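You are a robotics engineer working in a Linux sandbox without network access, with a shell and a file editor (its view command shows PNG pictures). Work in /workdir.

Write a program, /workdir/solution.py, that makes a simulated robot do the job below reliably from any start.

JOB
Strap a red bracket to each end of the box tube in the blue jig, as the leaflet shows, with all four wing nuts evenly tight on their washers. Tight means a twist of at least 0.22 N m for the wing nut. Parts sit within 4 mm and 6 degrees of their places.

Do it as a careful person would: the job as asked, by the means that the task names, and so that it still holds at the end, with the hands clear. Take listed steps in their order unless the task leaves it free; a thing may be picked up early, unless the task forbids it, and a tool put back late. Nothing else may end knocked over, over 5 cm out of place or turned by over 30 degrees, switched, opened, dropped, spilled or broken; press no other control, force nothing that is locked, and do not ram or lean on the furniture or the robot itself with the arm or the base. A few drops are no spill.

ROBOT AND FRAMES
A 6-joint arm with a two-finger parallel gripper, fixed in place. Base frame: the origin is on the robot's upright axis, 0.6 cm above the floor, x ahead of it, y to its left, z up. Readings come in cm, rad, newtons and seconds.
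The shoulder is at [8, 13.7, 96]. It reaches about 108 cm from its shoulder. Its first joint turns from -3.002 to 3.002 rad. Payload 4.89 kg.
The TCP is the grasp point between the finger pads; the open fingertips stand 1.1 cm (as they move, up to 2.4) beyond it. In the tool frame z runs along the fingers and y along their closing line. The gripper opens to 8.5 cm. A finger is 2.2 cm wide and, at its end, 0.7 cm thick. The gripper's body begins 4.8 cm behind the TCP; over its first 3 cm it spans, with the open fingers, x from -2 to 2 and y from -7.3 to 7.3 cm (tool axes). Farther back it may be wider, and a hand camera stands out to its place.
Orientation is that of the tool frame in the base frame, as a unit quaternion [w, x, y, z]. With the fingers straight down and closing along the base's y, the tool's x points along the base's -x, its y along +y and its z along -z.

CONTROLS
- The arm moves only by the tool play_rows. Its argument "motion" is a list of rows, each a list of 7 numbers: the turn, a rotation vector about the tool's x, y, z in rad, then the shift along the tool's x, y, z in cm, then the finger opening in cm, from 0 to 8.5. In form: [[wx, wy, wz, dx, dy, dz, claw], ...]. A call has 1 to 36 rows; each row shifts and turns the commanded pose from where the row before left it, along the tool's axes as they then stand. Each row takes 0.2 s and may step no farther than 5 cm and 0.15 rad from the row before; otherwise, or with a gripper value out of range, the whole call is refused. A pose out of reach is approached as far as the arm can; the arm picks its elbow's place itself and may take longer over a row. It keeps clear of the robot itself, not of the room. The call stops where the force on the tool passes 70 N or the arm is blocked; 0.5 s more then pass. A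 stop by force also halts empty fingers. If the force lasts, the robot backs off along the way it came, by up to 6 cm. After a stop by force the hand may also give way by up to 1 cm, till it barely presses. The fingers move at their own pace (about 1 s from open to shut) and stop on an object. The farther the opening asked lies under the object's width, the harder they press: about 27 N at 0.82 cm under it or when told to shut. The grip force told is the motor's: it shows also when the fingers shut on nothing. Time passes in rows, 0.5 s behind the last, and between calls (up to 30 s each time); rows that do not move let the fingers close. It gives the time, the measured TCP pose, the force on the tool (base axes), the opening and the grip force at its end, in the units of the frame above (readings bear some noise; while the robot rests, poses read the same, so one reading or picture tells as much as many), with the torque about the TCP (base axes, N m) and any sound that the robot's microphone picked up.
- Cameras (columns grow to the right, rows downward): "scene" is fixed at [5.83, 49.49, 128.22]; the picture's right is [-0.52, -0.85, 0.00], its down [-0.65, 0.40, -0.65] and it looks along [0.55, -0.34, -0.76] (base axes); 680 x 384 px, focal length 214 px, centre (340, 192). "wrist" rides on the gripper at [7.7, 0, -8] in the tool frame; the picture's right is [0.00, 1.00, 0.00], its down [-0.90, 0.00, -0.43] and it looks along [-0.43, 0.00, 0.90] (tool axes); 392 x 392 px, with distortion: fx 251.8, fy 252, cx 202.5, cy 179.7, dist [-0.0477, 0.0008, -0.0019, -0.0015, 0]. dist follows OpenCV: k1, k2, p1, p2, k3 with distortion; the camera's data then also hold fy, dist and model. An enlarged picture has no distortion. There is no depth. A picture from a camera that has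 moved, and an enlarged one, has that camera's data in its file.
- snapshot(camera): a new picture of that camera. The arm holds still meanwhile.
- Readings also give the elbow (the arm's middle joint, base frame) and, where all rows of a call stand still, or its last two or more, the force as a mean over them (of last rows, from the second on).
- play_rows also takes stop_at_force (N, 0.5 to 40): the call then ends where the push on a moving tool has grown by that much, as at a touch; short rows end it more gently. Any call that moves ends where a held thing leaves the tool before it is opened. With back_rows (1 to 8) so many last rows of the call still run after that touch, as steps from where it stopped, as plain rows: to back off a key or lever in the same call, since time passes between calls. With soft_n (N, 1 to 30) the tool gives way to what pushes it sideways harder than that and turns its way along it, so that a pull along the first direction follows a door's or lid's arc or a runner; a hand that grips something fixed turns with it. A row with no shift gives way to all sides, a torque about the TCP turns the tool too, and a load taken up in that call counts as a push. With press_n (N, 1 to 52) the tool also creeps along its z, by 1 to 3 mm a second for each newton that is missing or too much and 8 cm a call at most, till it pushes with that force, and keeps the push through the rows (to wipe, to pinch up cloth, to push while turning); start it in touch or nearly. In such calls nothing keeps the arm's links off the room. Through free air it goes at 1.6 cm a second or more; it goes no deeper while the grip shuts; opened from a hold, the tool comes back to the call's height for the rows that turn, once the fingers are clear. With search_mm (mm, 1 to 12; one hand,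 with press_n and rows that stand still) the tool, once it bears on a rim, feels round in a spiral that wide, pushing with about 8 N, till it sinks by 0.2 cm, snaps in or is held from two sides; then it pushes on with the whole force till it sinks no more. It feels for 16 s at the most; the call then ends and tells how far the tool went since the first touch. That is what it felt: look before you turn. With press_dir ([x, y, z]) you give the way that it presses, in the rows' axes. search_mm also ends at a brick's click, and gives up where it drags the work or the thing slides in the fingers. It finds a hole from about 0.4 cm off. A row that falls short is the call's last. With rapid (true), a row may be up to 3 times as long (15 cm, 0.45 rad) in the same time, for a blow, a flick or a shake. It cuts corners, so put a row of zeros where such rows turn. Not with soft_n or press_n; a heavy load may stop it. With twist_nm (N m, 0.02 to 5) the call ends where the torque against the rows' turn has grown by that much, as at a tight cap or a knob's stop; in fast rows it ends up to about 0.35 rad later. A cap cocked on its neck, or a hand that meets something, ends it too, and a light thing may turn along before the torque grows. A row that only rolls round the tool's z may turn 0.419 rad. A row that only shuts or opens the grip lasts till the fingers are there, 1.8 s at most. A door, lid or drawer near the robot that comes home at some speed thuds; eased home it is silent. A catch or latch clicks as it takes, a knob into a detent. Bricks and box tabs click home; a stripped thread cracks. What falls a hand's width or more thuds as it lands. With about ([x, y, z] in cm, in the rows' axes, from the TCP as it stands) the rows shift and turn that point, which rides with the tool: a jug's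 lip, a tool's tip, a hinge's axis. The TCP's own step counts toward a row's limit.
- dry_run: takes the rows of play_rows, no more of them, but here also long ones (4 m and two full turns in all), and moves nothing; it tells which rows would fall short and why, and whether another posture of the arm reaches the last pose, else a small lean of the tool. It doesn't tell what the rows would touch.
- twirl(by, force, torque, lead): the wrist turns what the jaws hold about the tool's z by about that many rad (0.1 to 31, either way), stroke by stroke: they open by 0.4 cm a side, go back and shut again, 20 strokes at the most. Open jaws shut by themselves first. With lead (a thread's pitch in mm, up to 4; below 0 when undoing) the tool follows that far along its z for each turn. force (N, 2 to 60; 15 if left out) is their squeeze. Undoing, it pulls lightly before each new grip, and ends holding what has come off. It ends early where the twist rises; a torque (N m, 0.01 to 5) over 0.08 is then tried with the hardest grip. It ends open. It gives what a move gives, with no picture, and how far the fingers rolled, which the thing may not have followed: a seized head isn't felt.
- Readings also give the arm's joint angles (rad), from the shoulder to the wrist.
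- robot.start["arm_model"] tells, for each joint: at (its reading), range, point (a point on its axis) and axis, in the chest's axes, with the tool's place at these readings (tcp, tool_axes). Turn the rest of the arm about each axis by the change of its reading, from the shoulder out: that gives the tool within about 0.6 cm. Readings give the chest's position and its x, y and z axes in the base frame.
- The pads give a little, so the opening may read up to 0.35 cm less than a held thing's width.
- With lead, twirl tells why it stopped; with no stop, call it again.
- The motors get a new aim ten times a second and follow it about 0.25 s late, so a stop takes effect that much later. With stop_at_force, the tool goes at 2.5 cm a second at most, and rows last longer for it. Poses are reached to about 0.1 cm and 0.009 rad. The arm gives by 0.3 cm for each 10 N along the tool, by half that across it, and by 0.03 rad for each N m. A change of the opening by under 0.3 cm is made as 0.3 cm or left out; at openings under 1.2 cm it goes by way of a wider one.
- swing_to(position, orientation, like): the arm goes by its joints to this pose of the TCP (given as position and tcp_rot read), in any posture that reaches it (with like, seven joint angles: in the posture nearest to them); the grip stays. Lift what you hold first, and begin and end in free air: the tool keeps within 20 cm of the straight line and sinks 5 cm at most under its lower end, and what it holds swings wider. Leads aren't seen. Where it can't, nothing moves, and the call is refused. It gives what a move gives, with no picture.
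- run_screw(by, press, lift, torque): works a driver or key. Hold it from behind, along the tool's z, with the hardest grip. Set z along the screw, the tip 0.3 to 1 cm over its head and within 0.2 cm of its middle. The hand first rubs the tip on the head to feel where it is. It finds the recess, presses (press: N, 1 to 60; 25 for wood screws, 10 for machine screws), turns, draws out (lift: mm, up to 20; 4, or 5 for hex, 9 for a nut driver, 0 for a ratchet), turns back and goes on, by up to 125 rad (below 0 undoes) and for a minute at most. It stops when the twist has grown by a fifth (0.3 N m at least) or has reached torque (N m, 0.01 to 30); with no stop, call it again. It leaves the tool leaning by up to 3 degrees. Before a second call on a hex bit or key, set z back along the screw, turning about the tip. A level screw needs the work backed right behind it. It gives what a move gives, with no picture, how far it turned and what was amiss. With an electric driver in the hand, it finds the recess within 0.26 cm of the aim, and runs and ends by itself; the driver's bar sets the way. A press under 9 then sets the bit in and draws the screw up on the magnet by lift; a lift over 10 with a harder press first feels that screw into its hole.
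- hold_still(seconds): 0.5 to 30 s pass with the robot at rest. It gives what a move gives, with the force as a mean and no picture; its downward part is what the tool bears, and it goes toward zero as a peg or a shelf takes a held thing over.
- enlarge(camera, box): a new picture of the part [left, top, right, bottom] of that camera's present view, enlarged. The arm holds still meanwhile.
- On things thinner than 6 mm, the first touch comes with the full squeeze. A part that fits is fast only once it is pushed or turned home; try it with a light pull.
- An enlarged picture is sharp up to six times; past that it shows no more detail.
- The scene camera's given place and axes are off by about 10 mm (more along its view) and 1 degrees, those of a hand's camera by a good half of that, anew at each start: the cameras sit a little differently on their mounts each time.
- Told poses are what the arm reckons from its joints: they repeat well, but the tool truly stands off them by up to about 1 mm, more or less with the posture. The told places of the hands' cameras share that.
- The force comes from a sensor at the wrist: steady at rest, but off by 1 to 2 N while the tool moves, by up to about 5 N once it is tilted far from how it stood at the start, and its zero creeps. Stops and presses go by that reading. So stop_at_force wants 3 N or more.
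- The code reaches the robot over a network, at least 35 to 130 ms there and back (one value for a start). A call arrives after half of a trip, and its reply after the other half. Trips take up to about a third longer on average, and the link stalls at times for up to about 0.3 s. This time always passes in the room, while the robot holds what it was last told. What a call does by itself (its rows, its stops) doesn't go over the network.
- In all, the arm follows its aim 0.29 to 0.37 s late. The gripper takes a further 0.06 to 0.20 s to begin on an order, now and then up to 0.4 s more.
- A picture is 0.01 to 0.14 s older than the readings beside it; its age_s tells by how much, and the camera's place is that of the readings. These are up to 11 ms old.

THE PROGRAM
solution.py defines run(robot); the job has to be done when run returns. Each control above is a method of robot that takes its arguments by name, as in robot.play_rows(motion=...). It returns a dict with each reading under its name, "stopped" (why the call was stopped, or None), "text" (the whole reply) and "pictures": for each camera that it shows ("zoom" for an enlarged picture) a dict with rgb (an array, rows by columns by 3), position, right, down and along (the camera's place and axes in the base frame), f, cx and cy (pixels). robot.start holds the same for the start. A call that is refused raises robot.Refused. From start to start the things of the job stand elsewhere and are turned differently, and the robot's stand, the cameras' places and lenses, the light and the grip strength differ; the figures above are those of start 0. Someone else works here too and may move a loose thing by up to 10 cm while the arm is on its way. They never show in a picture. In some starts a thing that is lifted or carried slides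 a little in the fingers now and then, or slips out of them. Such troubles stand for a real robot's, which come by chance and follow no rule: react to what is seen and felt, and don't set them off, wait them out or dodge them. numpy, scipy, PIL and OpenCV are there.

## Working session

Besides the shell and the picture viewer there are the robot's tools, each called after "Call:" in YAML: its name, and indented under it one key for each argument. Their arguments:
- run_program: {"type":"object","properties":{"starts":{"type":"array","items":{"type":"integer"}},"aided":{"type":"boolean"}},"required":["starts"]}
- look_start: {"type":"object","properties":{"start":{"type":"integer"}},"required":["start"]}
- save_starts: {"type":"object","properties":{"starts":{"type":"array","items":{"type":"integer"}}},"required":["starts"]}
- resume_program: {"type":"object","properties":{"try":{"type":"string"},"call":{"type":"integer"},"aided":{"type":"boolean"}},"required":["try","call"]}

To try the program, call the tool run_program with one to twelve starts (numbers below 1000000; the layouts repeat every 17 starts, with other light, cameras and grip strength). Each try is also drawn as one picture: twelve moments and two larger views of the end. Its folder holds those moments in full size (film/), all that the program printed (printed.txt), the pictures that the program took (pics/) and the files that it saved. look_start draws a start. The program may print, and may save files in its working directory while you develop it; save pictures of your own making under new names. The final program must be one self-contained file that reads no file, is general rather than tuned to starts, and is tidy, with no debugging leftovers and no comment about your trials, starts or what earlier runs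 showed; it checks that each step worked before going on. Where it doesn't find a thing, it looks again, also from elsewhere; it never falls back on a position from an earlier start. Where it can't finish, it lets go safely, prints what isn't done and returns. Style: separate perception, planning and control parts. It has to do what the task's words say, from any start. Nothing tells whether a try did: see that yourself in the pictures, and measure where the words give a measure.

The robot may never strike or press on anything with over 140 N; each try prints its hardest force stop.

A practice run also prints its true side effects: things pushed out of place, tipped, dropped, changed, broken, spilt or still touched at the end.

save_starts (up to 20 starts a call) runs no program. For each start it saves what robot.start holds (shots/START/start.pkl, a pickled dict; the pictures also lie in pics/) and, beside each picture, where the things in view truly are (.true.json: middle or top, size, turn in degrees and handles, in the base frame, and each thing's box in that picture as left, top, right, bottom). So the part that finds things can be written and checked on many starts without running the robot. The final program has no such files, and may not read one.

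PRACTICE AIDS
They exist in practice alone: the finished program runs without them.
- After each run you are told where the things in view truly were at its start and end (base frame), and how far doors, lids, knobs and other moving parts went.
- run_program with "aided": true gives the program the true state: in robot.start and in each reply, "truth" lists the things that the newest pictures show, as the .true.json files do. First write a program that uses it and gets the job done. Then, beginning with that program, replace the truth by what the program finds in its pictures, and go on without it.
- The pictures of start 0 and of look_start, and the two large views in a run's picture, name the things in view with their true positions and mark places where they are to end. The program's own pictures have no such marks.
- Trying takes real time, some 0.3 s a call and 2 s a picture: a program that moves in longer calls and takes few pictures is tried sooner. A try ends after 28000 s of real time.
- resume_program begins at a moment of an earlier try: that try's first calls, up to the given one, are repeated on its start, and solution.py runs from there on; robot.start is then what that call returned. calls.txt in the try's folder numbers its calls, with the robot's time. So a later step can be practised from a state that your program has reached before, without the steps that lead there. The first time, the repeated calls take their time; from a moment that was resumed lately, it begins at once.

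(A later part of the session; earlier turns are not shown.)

```bash
cd /workdir; cmp solution.py /tmp/final_v1.py && echo "solution.py == final_v1"; ls runs | grep 048; ls runs/048_start17003 runs/048_start17003/film; ls runs/048_start17003/pics | tail -8; cat runs/048_start17003/printed.txt; tail -5 runs/048_start17003/calls.txt | cut -c1-300; cat src/i3_wrench.py
```

```text
solution.py == final_v1
048_start17000
048_start17001
048_start17002
048_start17003
048_start17004
048_start17005
048_start17006
048_start17007
048_start17011
048_start17013
048_start17014
048_start17016
runs/048_start17003:
calls.txt
film
film.png
pics
printed.txt
solution.py

runs/048_start17003/film:
00_0s.png
01_83s.png
02_138s.png
03_197s.png
04_311s.png
05_516s.png
06_799s.png
07_1040s.png
08_1285s.png
09_1504s.png
10_1853s.png
11_2225s.png
982_zoom.json
982_zoom.png
984_zoom.json
984_zoom.png
986_zoom.json
986_zoom.png
988_zoom.json
988_zoom.png
Setback: no clear way for the wing nut.
Setback: no clear way for the wing nut.
Setback: no clear way for the wing nut.
Both brackets are strapped on, and all four wing nuts are tight.
1118 2217.1 s enlarge
1119 2219.5 s play_rows
1120 2219.5 s enlarge
1121 2222.3 s hold_still
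1122 2225.3 s play_rows
class Wrench:
    """Threads wing nuts on and tightens them, with the fingers on the hub between the wings."""

    WIDE = 5.2              # an opening that clears the wings
    ROLL = 2.9              # how far the wrist is rolled either way
    AHEAD = math.pi / 8     # the pads sit this far round the hub, with their edges close behind the wings
    WIND_UP = 0.17          # rad that the grip yields for each N m
    TIGHT = (0.36, 0.65)    # the twists (N m) between which all nuts are to end

    def __init__(self, handler):
        self.handler, self.pilot, self.arm, self.world = handler, handler.pilot, handler.arm, handler.world

    def _roll(self, tool):
        return self.arm.kin.inverse(tool, strict=False)[5]

    def slack(self, nut):
        """The turn that a nut has left to go down to its washer, by the count of its turns."""
        return (nut.pose[2, 3] - self.world.jig[2, 3] - BRACKET_TOP - WASHER_HEIGHT) / LEAD

    def start(self, tip, seat):
        """Sets the held nut on the tip of a bolt and turns it, pressing lightly, until its thread has caught."""
        arm, pilot, nut = self.arm, self.pilot, self.pilot.held
        tip = turned(tip, EZ * (self._roll(tip @ inv(pilot.hold)) + self.ROLL - 0.3))
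        for offset in self.handler.offers(seat.play):
            self.handler.bring(shifted(tip, offset), seat.entry, True)
            if abs(self.handler.lower(shifted(tip, offset), seat.push, 0.5, 1.0)) < 0.4:
                sunk = self._first_turn()
                if sunk is not None:
                    nut.pose = pose(frame_zx(EZ, (arm.pose @ pilot.hold)[:3, 0]), tip[:3, 3] - sunk * EZ)
                    pilot.held, nut.exact, nut.twist, nut.proofs = None, True, 0.0, 0
                    return arm.grip(self.WIDE)
            arm.line(shifted(arm.aim, 0.8 * EZ), 0.5)
        raise Setback(f"the {seat.name} did not catch its thread")

    def _first_turn(self):
        """Gives how far the held nut has gone down its thread in its first turn; None if it is still free.

        Where the sinking leaves a doubt, a pull tells. It has to be light, as the work lies loose in the jig.
        """
        arm = self.arm
        centre, before = (arm.pose @ self.pilot.hold)[:3, 3], self._roll(arm.pose)
        jammed = arm.play([turned(arm.aim, -EZ * 0.145 * k, centre) for k in range(1, 37)], press_n=5, twist_nm=0.2)
        self.handler.check_hold(False)
        angle, sunk = self._roll(arm.pose) - before, centre[2] - (arm.pose @ self.pilot.hold)[2, 3]
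        DEV("first stroke: sunk", sunk, "h", (arm.pose @ self.pilot.hold)[2, 3] - self.world.jig[2, 3], "F", arm.force, arm.torque, "angle", angle)  # DEV
        if jammed:
            arm.play([turned(arm.aim, EZ * (angle + 0.3) * s, centre) for s in eased((angle + 0.3) / 0.14)], press_n=2)
        elif sunk > 0.7 * LEAD * angle:
            return LEAD * angle
        seated = arm.pose
        arm.line(seated)
        if not arm.feel(shifted(seated, 0.6 * EZ), 3.0):
            return None
        arm.line(seated)
        return 0.0 if jammed else max(sunk, 0.0)

    def _grasp(self, nut):
        """Shuts the fingers on a nut's hub, with the wrist rolled back as far as the wings allow.

        Gives what the sensor read for the twist while the fingers were still open.
        """
        arm = self.arm
        place = nut.pose[:3, 3] + EZ * (0.42 + fingertip(HUB))
        tool = min((pose(frame_zx(-EZ, s * nut.pose[:3, 0]) @ rot(EZ * self.AHEAD), place) for s in (1, -1)),
                   key=lambda T: (self._roll(T) + self.ROLL) % (2 * math.pi))
        if arm.claw != self.WIDE:
            arm.grip(self.WIDE)
        if gap(arm.pose, tool)[0] < 1:
            back = self._roll(arm.aim) - self._roll(tool)
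            arm.play([tool @ pose(rot(EZ * back * (1 - s))) for s in eased(abs(back) / 0.4)] + [tool])
        else:
            self.leave()
            if not self.pilot.travel(shifted(tool, 3 * EZ)) or arm.feel(tool, 6.0, 0.0):
                raise Setback("the fingers did not get round a wing nut")
        zero = arm.torque[2]
        arm.grip(0)
        DEV("hub", arm.opening, "F", arm.force, arm.torque, "off", (inv(tool) @ arm.pose)[:3, 3], "roll", self._roll(arm.pose))  # DEV
        if abs(arm.opening - HUB) > 0.25:
            arm.grip(self.WIDE)
            raise Setback("a wing nut is not on its bolt as it should be")
        return zero

    def _turn(self, nut, angle, step, **options):
        """Turns the nut in the fingers clockwise, and keeps count."""
        arm = self.arm
        before, count = self._roll(arm.pose), math.ceil(abs(angle) / step)
        arm.play([arm.aim @ pose(rot(EZ * angle * k / count)) for k in (*range(1, count + 1), count, count)], **options)
        done = self._roll(arm.pose) - before
        self._count(nut, done)
        DEV("turned", done, "slack", self.slack(nut), "F", arm.force, arm.torque, arm.opening)  # DEV

    @staticmethod
    def _count(nut, angle):
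        nut.pose = shifted(turned(nut.pose, -EZ * angle), -EZ * LEAD * angle)

    def run_down(self, nut):
        """Runs a nut down until it is just short of its washer, or gets stiff."""
        stiff = False
        while self.slack(nut) > 1.6 and not stiff:
            self._grasp(nut)
            press = {"press_n": 4} if nut.pose[2, 3] - self.world.jig[2, 3] > THREAD_TOP - 0.09 else {}
            self._turn(nut, min(self.slack(nut) - 0.9, self.ROLL - self._roll(self.arm.aim)), 0.3, twist_nm=0.2, **press)
            stiff = bool(self.arm.stopped)
            self.arm.grip(self.WIDE)
        self.leave()

    def tighten(self, nut):
        """Gives a nut its next share of the tightening, in small steps, or eases it if it is too tight."""
        arm, (least, most) = self.arm, self.TIGHT
        if self.slack(nut) < -25:
            raise Impasse("a wing nut turns without getting tight")
        self.run_down(nut)
        zero, before = self._grasp(nut), self.slack(nut)
        share = float(np.clip(before - 0.2, 0.7, 1.4))
        for _ in range(8):
            left = share - before + self.slack(nut)
            self._turn(nut, min(left, float(np.clip(0.8 * (least + 0.1 - nut.twist), 0.08, 0.36))), 0.06)
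            nut.twist = arm.torque[2] - zero
            if nut.twist > least or share - before + self.slack(nut) < 0.05:
                break
        nut.proofs = nut.proofs + 1 if least < nut.twist < most and self.slack(nut) < 5 else 0
        DEV("TIGHT", apply(inv(self.world.jig), nut.pose[:3, 3])[:2].round(), nut.twist, "slack", self.slack(nut) + self.WIND_UP * nut.twist)  # DEV
        if nut.twist > most:
            self._turn(nut, max(-0.45, -self.ROLL - 0.1 - self._roll(arm.aim)), 0.06)
            nut.twist = least
        self._count(nut, -self.WIND_UP * (arm.torque[2] - zero))
        arm.grip(self.WIDE)

    def leave(self):
        """Lifts the open fingers off whatever nut they are round."""
        if self.pilot.space().clearance(self.arm.aim) < 1:
            self.arm.line(shifted(self.arm.aim, 3.5 * EZ), 1.5)
```

View /workdir/runs/048_start17003/film.png

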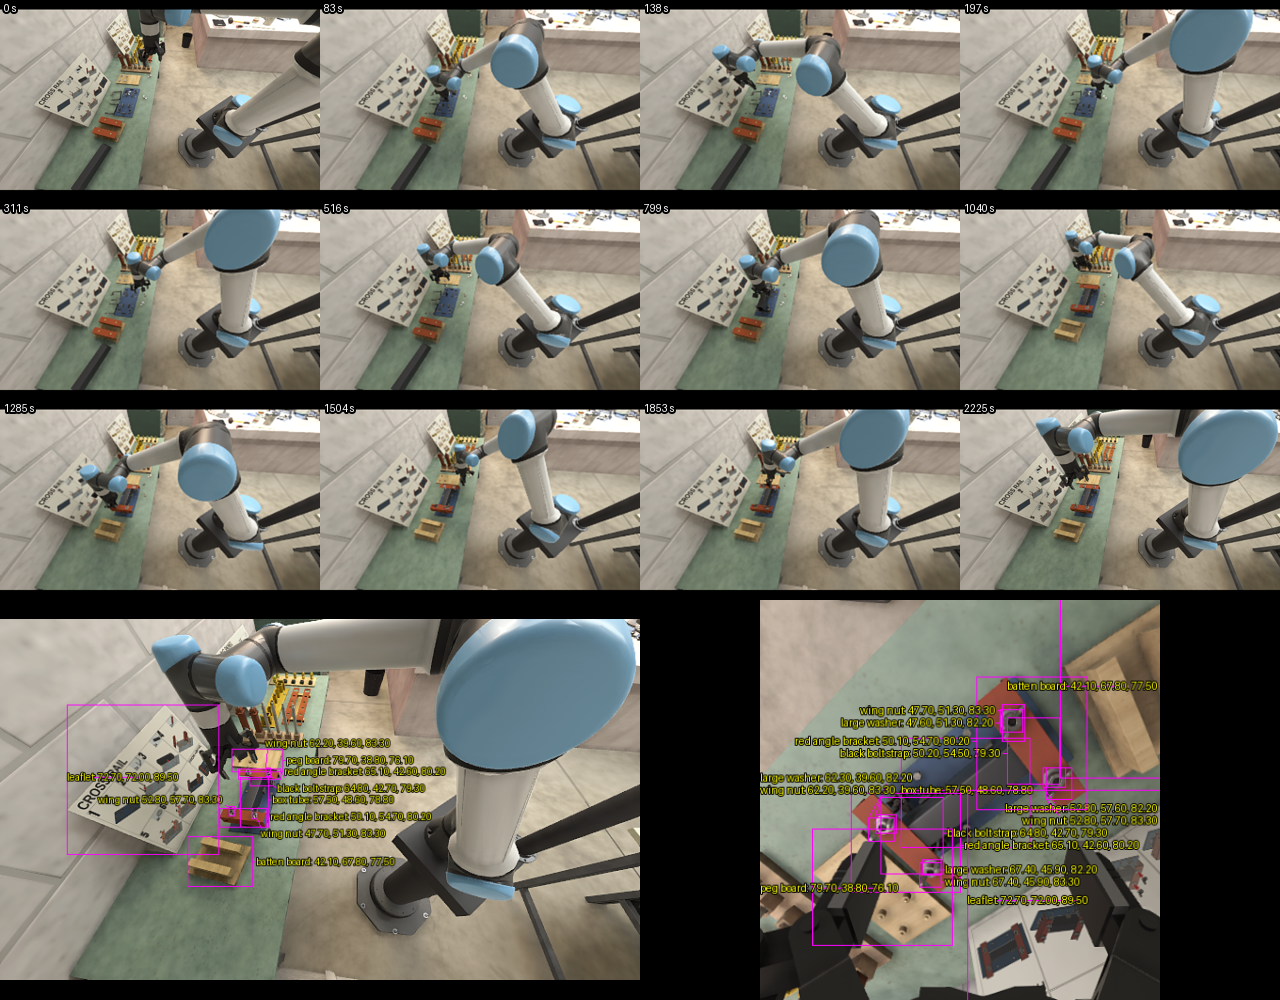

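```bash
cd /workdir && cat > dev/ends.py <<'EOF'
import sys,glob,cv2,numpy as np,os
ims=[]
for d in sorted(glob.glob(f'/workdir/runs/{sys.argv[1]}_*')):
    f=sorted(glob.glob(d+'/pics/*_zoom.png'),key=lambda p:int(os.path.basename(p).split('_')[0]))
    for p in (f[-4],f[-1]):
        im=cv2.resize(cv2.imread(p),(300,300),interpolation=cv2.INTER_AREA)
        for c,t in (((0,0,0),3),((255,255,255),1)): cv2.putText(im,d.split('start')[1],(4,16),0,0.55,c,t)
        ims.append(im)
while len(ims)%6: ims.append(ims[0]*0)
cv2.imwrite('/workdir/v/ends.png',np.vstack([np.hstack(ims[i:i+6]) for i in range(0,len(ims),6)]))
EOF
python dev/ends.py 048; for f in runs/046_*/log.txt; do echo $(basename $(dirname $f)) $(grep TIGHT $f | awk -F'TIGHT' '{split($2,a,"]"); split(a[2],b," "); t[a[1]]=b[1]} END{for(k in t) printf "%s ", t[k]}'); done
```

```text
046_start110 0.390 0.370 0.380 0.410
046_start122 0.490 0.420 0.420 0.400
046_start125 0.490 0.400 0.410 0.430
046_start127 0.440 0.450 0.470 0.440
046_start128 0.390 0.380 0.370 0.450
046_start129 0.500 0.470 0.450 0.380
046_start131 0.430 0.390 0.460 0.540
046_start133 0.370 0.470 0.420 0.420
046_start134 0.400 0.430 0.440 0.430
046_start135 0.420 0.390 0.440 0.400
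```

View /workdir/v/ends.png

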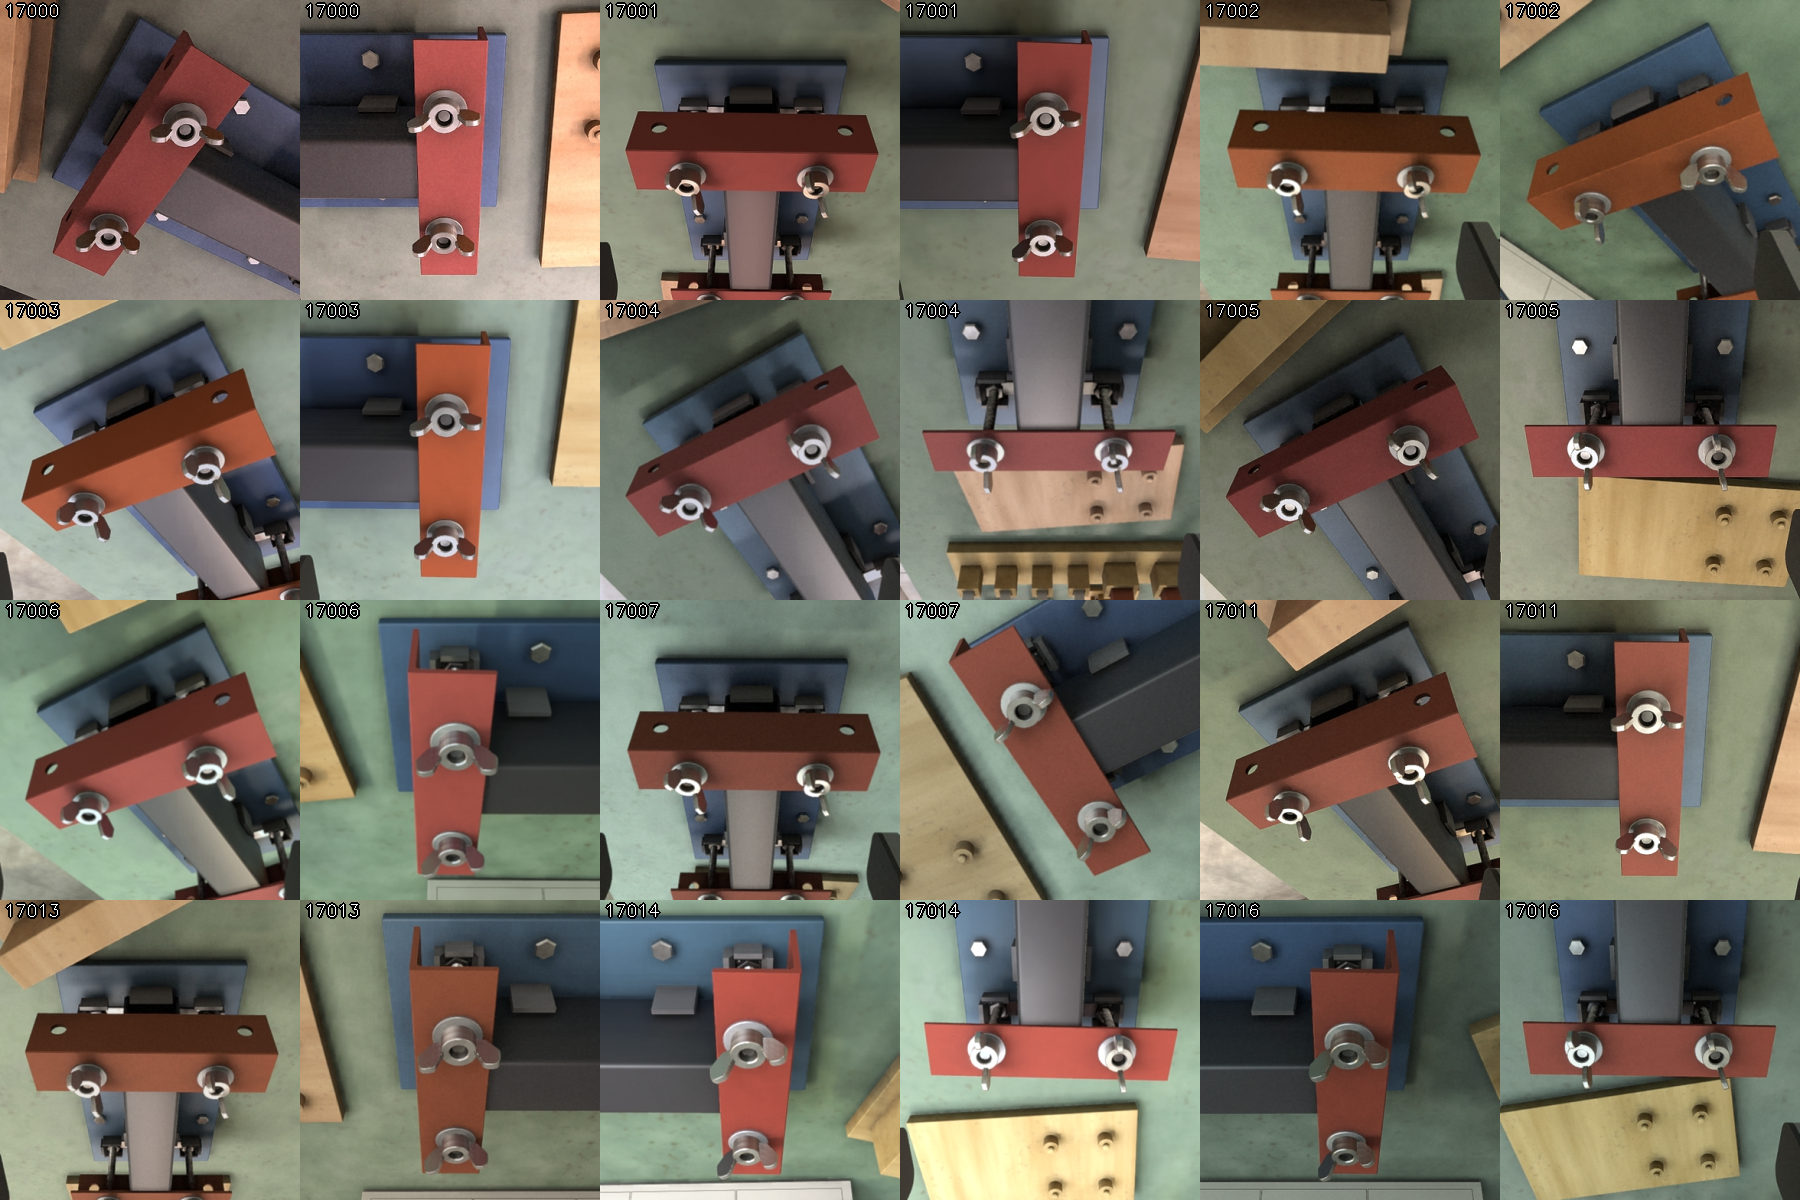

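```bash
cd /workdir && cmp solution.py /tmp/final_v1.py && echo same && wc -l solution.py && grep -nE "open\(|pickle|imwrite|truth|DEV|np\.load|np\.save" solution.py | head
```

```text
same
2554 solution.py
```

Call:
run_program:
  starts: [17008,17009,17010,17012,17015]

```text
start 17008: the program ran to its end; ended at 1792 s after 917 calls; force stops 0; side effects: none; picture: runs/049_start17008/film.png
truly, at the start (base frame, cm): box tube middle [30.5, 84.6, 76.1], turned 68.0 degrees; black bolt strap middle [65.2, 68.3, 73.6], turned -54.0 degrees; red angle bracket middle [49.0, 79.0, 76.9], turned -130.0 degrees; large washer middle [72.9, 36.1, 75.4], turned -142.0 degrees; large washer middle [76.6, 31.4, 75.4], turned -142.0 degrees; black bolt strap middle [74.4, 59.9, 73.6], turned -59.0 degrees; red angle bracket middle [54.8, 74.2, 76.9], turned -130.0 degrees; large washer middle [76.9, 39.2, 75.4], turned -142.0 degrees; large washer middle [80.6, 34.5, 75.4], turned -142.0 degrees; wing nut middle [58.5, 40.1, 74.0], turned -86.0 degrees; wing nut middle [65.3, 42.4, 74.6], turned -77.0 degrees; wing nut middle [85.0, 46.8, 74.0], turned -83.0 degrees; square picket middle [76.3, 17.8, 83.8], turned -51.0 degrees; square picket middle [79.8, 20.7, 83.8], turned -51.0 degrees; square picket middle [83.3, 23.5, 83.8], turned -51.0 degrees; square picket middle [86.8, 26.4, 83.8], turned -51.0 degrees
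truly, at the end (base frame, cm): box tube middle [59.8, 54.0, 77.2], turned 129.0 degrees; black bolt strap middle [54.0, 61.3, 77.6], turned 38.0 degrees; red angle bracket middle [65.8, 46.5, 78.5], turned 38.0 degrees; large washer middle [50.7, 58.8, 80.5], turned -136.0 degrees; large washer middle [62.4, 44.2, 80.5], turned -46.0 degrees; black bolt strap middle [65.7, 46.7, 77.6], turned 38.0 degrees; red angle bracket middle [53.8, 61.4, 78.5], turned -142.0 degrees; large washer middle [57.2, 63.8, 80.5], turned -121.0 degrees; large washer middle [68.9, 49.2, 80.5], turned -68.0 degrees; wing nut middle [68.9, 49.3, 81.7], turned 154.0 degrees; wing nut middle [50.8, 58.7, 81.7], turned 167.0 degrees; wing nut middle [57.2, 63.8, 81.7], turned 160.0 degrees; wing nut middle [62.4, 44.2, 81.7], turned 147.0 degrees; peg board middle [72.8, 32.2, 74.4], turned -52.0 degrees; square picket middle [76.3, 17.8, 83.8], turned -51.0 degrees; square picket middle [79.8, 20.7, 83.8], turned -51.0 degrees
Setback: the strap does not seem to be where it was.
Both brackets are strapped on, and all four wing nuts are tight.

start 17009: the program ran to its end; ended at 2134 s after 1037 calls; force stops 0; side effects: rail nut1 on the floor; picture: runs/049_start17009/film.png
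truly, at the start (base frame, cm): box tube middle [10.2, 84.8, 76.2], turned -140.0 degrees; black bolt strap middle [45.7, 80.9, 73.7], turned -33.0 degrees; red angle bracket middle [23.4, 83.3, 77.0], turned -128.0 degrees; large washer middle [62.2, 58.7, 75.5], turned -125.0 degrees; large washer middle [67.2, 55.3, 75.5], turned -125.0 degrees; black bolt strap middle [59.0, 73.8, 73.7], turned -29.0 degrees; red angle bracket middle [29.3, 78.7, 77.0], turned -128.0 degrees; large washer middle [65.1, 62.8, 75.5], turned -125.0 degrees; large washer middle [70.0, 59.4, 75.5], turned -125.0 degrees; wing nut middle [52.2, 68.3, 74.9], turned 117.0 degrees; wing nut middle [62.7, 52.5, 75.2], turned 124.0 degrees; wing nut middle [45.6, 49.4, 74.0], turned 168.0 degrees; wing nut middle [67.2, 45.9, 74.0], turned -120.0 degrees; square picket middle [70.1, 36.8, 83.9], turned -35.0 degrees; square picket middle [72.7, 40.4, 83.9], turned -35.0 degrees; square picket middle [75.2, 44.1, 83.9], turned -35.0 degrees
truly, at the end (base frame, cm): box tube middle [44.3, 67.0, 77.2], turned 145.0 degrees; black bolt strap middle [36.6, 72.3, 77.7], turned 55.0 degrees; red angle bracket middle [52.2, 61.5, 78.6], turned 55.0 degrees; large washer middle [38.9, 75.7, 80.6], turned -5.0 degrees; large washer middle [54.3, 65.0, 80.6], turned 34.0 degrees; black bolt strap middle [51.9, 61.7, 77.7], turned 54.0 degrees; red angle bracket middle [36.4, 72.5, 78.6], turned -125.0 degrees; large washer middle [34.2, 69.0, 80.6], turned -36.0 degrees; large washer middle [49.5, 58.3, 80.6], turned -51.0 degrees; wing nut middle [39.0, 75.7, 81.8], turned -86.0 degrees; wing nut middle [34.2, 69.0, 81.8], turned -87.0 degrees; wing nut middle [54.3, 65.0, 81.8], turned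 81.0 degrees; batten board middle [25.9, 81.3, 75.9], turned -38.0 degrees; leaflet middle [54.6, 91.3, 87.9], turned -35.0 degrees; peg board middle [63.3, 54.9, 74.5], turned -35.0 degrees; square picket middle [72.7, 40.4, 83.9], turned -35.0 degrees
Setback: the fingers did not get the wing nut.
Setback: the strap could not be lifted.
Setback: the wing nut does not seem to be where it was.
Setback: a move was cut short (stopped in row 6: the held thing left the tool; the commanded pose is now the measured one).
Setback: a wing nut is not where it was.
Stopped: no loose wing nut was found.
Not done: the right front wing nut is not in its place; the left rear wing nut is not tight; the left front wing nut is not tight; the right rear wing nut is not tight.

start 17010: the program ran to its end; ended at 2142 s after 1037 calls; force stops 0; side effects: none; picture: runs/049_start17010/film.png
truly, at the start (base frame, cm): box tube middle [14.1, 82.3, 76.5], turned 57.0 degrees; black bolt strap middle [49.4, 74.5, 74.0], turned -26.0 degrees; red angle bracket middle [26.3, 74.4, 77.3], turned -105.0 degrees; large washer middle [65.4, 49.9, 75.8], turned -117.0 degrees; large washer middle [70.8, 47.3, 75.8], turned -117.0 degrees; black bolt strap middle [59.8, 66.0, 74.0], turned -39.0 degrees; red angle bracket middle [33.5, 72.4, 77.3], turned -105.0 degrees; large washer middle [67.6, 54.4, 75.8], turned -117.0 degrees; large washer middle [73.0, 51.7, 75.8], turned -117.0 degrees; wing nut middle [72.6, 39.8, 74.3], turned 176.0 degrees; wing nut middle [55.8, 63.3, 74.4], turned -155.0 degrees; wing nut middle [66.3, 64.8, 74.2], turned 9.0 degrees; wing nut middle [79.4, 54.3, 74.3], turned -123.0 degrees; batten board middle [29.3, 73.6, 76.2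], turned -15.0 degrees
truly, at the end (base frame, cm): box tube middle [48.1, 57.9, 77.5], turned -32.0 degrees; black bolt strap middle [40.3, 62.7, 78.0], turned 59.0 degrees; red angle bracket middle [56.3, 52.9, 78.9], turned 59.0 degrees; large washer middle [38.1, 59.2, 80.9], turned -3.0 degrees; large washer middle [54.0, 49.5, 80.9], turned -65.0 degrees; black bolt strap middle [56.1, 53.0, 78.0], turned -121.0 degrees; red angle bracket middle [40.1, 62.8, 78.9], turned -122.0 degrees; large washer middle [42.4, 66.2, 80.9], turned -119.0 degrees; large washer middle [58.2, 56.6, 80.9], turned -59.0 degrees; wing nut middle [54.0, 49.5, 82.1], turned -33.0 degrees; wing nut middle [38.1, 59.2, 82.1], turned -127.0 degrees; wing nut middle [42.4, 66.2, 82.0], turned 140.0 degrees; wing nut middle [58.2, 56.6, 82.0], turned 164.0 degrees; peg board middle [67.0, 46.4, 74.8], turned -27.0 degrees; batten board middle [29.3, 73.6, 76.2], turned -15.0 degrees; square picket middle [75.9, 29.4, 84.2], turned -31.0 degrees
Both brackets are strapped on, and all four wing nuts are tight.

start 17012: the program ran to its end; ended at 2077 s after 1107 calls; force stops 0; side effects: none; picture: runs/049_start17012/film.png
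truly, at the start (base frame, cm): box tube middle [24.3, 78.7, 76.5], turned 111.0 degrees; black bolt strap middle [56.9, 68.6, 74.0], turned -62.0 degrees; red angle bracket middle [33.1, 63.4, 77.3], turned -133.0 degrees; large washer middle [72.7, 41.3, 75.8], turned -135.0 degrees; large washer middle [76.9, 37.0, 75.8], turned -135.0 degrees; black bolt strap middle [70.7, 55.7, 74.0], turned -48.0 degrees; red angle bracket middle [38.6, 58.3, 77.3], turned -133.0 degrees; large washer middle [76.2, 44.8, 75.8], turned -135.0 degrees; large washer middle [80.5, 40.6, 75.8], turned -135.0 degrees; wing nut middle [56.3, 50.9, 75.0], turned -122.0 degrees; wing nut middle [62.2, 37.8, 74.3], turned 102.0 degrees; wing nut middle [71.3, 33.8, 75.6], turned 101.0 degrees; wing nut middle [67.2, 42.8, 74.3], turned -51.0 degrees; square picket middle [74.6, 17.0, 84.2], turned -46.0 degrees; square picket middle [77.8, 20.2, 84.2], turned -46.0 degrees; peg board middle [73.0, 37.4, 74.8], turned -45.0 degrees
truly, at the end (base frame, cm): box tube middle [54.8, 51.6, 77.6], turned 134.0 degrees; black bolt strap middle [48.5, 58.2, 78.0], turned 44.0 degrees; red angle bracket middle [61.5, 44.7, 79.0], turned 44.0 degrees; large washer middle [51.4, 61.1, 81.0], turned 41.0 degrees; large washer middle [64.3, 47.7, 81.0], turned -65.0 degrees; black bolt strap middle [61.3, 44.9, 78.0], turned 44.0 degrees; red angle bracket middle [48.4, 58.4, 79.0], turned -136.0 degrees; large washer middle [45.5, 55.4, 81.0], turned -54.0 degrees; large washer middle [58.4, 42.0, 81.0], turned 35.0 degrees; wing nut middle [51.4, 61.1, 82.1], turned 163.0 degrees; wing nut middle [45.5, 55.4, 82.1], turned -2.0 degrees; wing nut middle [64.3, 47.7, 82.1], turned 152.0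 degrees; wing nut middle [58.4, 42.1, 82.1], turned 149.0 degrees; batten board middle [35.4, 61.0, 76.2], turned -44.0 degrees; peg board middle [73.0, 37.4, 74.8], turned -45.0 degrees; leaflet middle [69.2, 75.7, 88.2], turned -48.0 degrees
Setback: the strap could not be lifted.
Setback: a move was cut short (stopped in row 11: the held thing left the tool; the commanded pose is now the measured one).
Setback: a move was cut short (stopped in row 3: the held thing left the tool; the commanded pose is now the measured one).
Setback: the wing nut does not seem to be where it was.
Both brackets are strapped on, and all four wing nuts are tight.

start 17015: the program ran to its end; ended at 2068 s after 1032 calls; force stops 0; side effects: none; picture: runs/049_start17015/film.png
truly, at the start (base frame, cm): box tube middle [26.9, 79.3, 77.8], turned -170.0 degrees; black bolt strap middle [54.5, 61.7, 75.3], turned -44.0 degrees; red angle bracket middle [32.4, 63.1, 78.6], turned -137.0 degrees; large washer middle [65.5, 32.0, 77.1], turned -135.0 degrees; large washer middle [69.7, 27.8, 77.1], turned -135.0 degrees; black bolt strap middle [66.7, 48.5, 75.3], turned -45.0 degrees; red angle bracket middle [37.5, 57.6, 78.6], turned -137.0 degrees; large washer middle [69.0, 35.6, 77.1], turned -135.0 degrees; large washer middle [73.3, 31.3, 77.1], turned -135.0 degrees; wing nut middle [58.2, 20.0, 75.7], turned -179.0 degrees; wing nut middle [47.4, 33.0, 75.6], turned 25.0 degrees; wing nut middle [76.9, 42.0, 75.6], turned 142.0 degrees; wing nut middle [52.7, 23.9, 75.6], turned -122.0 degrees; square picket middle [70.7, 11.8, 85.5], turned -46.0 degrees; square picket middle [74.0, 15.0, 85.5], turned -46.0 degrees; square picket middle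 [77.2, 18.1, 85.5], turned -46.0 degrees
truly, at the end (base frame, cm): box tube middle [51.4, 46.6, 78.8], turned 133.0 degrees; black bolt strap middle [45.0, 53.4, 79.2], turned 44.0 degrees; red angle bracket middle [58.1, 39.6, 80.2], turned 43.0 degrees; large washer middle [42.0, 50.5, 82.2], turned -114.0 degrees; large washer middle [54.9, 36.9, 82.2], turned -57.0 degrees; black bolt strap middle [57.8, 39.8, 79.2], turned 44.0 degrees; red angle bracket middle [44.8, 53.5, 80.2], turned -136.0 degrees; large washer middle [48.0, 56.2, 82.2], turned -162.0 degrees; large washer middle [60.8, 42.6, 82.2], turned -61.0 degrees; wing nut middle [54.9, 36.9, 83.3], turned -33.0 degrees; wing nut middle [47.9, 56.2, 83.3], turned -28.0 degrees; wing nut middle [60.8, 42.6, 83.3], turned -24.0 degrees; wing nut middle [42.0, 50.5, 83.3], turned 169.0 degrees; peg board middle [65.8, 28.1, 76.1], turned -45.0 degrees; leaflet middle [69.7, 65.3, 89.5], turned -45.0 degrees; batten board middle [34.6, 60.8, 77.5], turned -47.0 degrees
Setback: a move was cut short (stopped in row 10: the held thing left the tool; the commanded pose is now the measured one).
Both brackets are strapped on, and all four wing nuts are tight.
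```

View /workdir/runs/049_start17009/film.png

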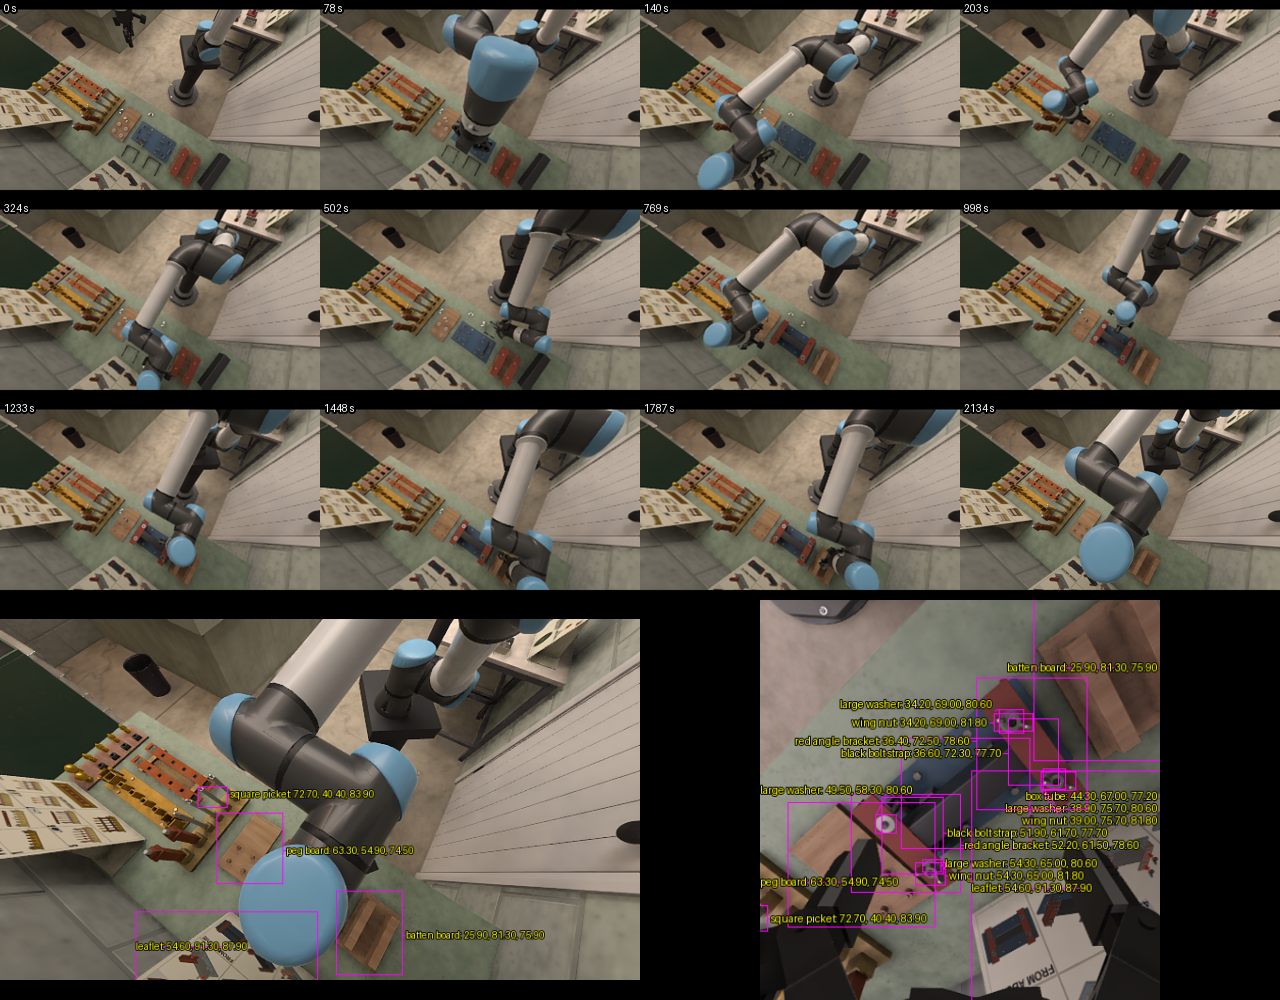

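```bash
cd /workdir && ls runs/049_start17009 | head; ls runs/049_start17009/pics | wc -l; cat runs/049_start17009/printed.txt; grep -n "left the tool" runs/049_start17009/calls.txt | cut -c1-300; head -5 runs/049_start17009/calls.txt | cut -c1-300; wc -l src/*.py; cat final.sh mk.sh
```

```text
calls.txt
film
film.png
pics
printed.txt
solution.py
688
Setback: the fingers did not get the wing nut.
Setback: the strap could not be lifted.
Setback: the wing nut does not seem to be where it was.
Setback: a move was cut short (stopped in row 6: the held thing left the tool; the commanded pose is now the measured one).
Setback: a wing nut is not where it was.
Stopped: no loose wing nut was found.
Not done: the right front wing nut is not in its place; the left rear wing nut is not tight; the left front wing nut is not tight; the right rear wing nut is not tight.
1 0.1 s snapshot
2 3.9 s play_rows
3 3.9 s enlarge
4 6.1 s play_rows
5 6.2 s enlarge
    96 src/a_geom.py
   163 src/b_shape.py
   359 src/c_parts.py
   186 src/d_fit.py
    99 src/e1_detect.py
    61 src/e2_jig.py
   159 src/e3_search.py
   108 src/f_kin.py
    85 src/g1_route.py
   277 src/g2_grasp.py
    62 src/g3_seats.py
   129 src/h_arm.py
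   194 src/i1_scout.py
   242 src/i2_handle.py
   134 src/i3_wrench.py
   225 src/j_job.py
  2579 total
cat /workdir/src/*.py | grep -v '# DEV$' > /workdir/solution.py; python -c "import ast;ast.parse(open('/workdir/solution.py').read())"; grep -c DEV /workdir/solution.py
cat /workdir/src/*.py /workdir/dev/devhooks.py /workdir/dev/truthw.py "$@" > /workdir/solution.py; python -c "import ast;ast.parse(open('/workdir/solution.py').read())"
```

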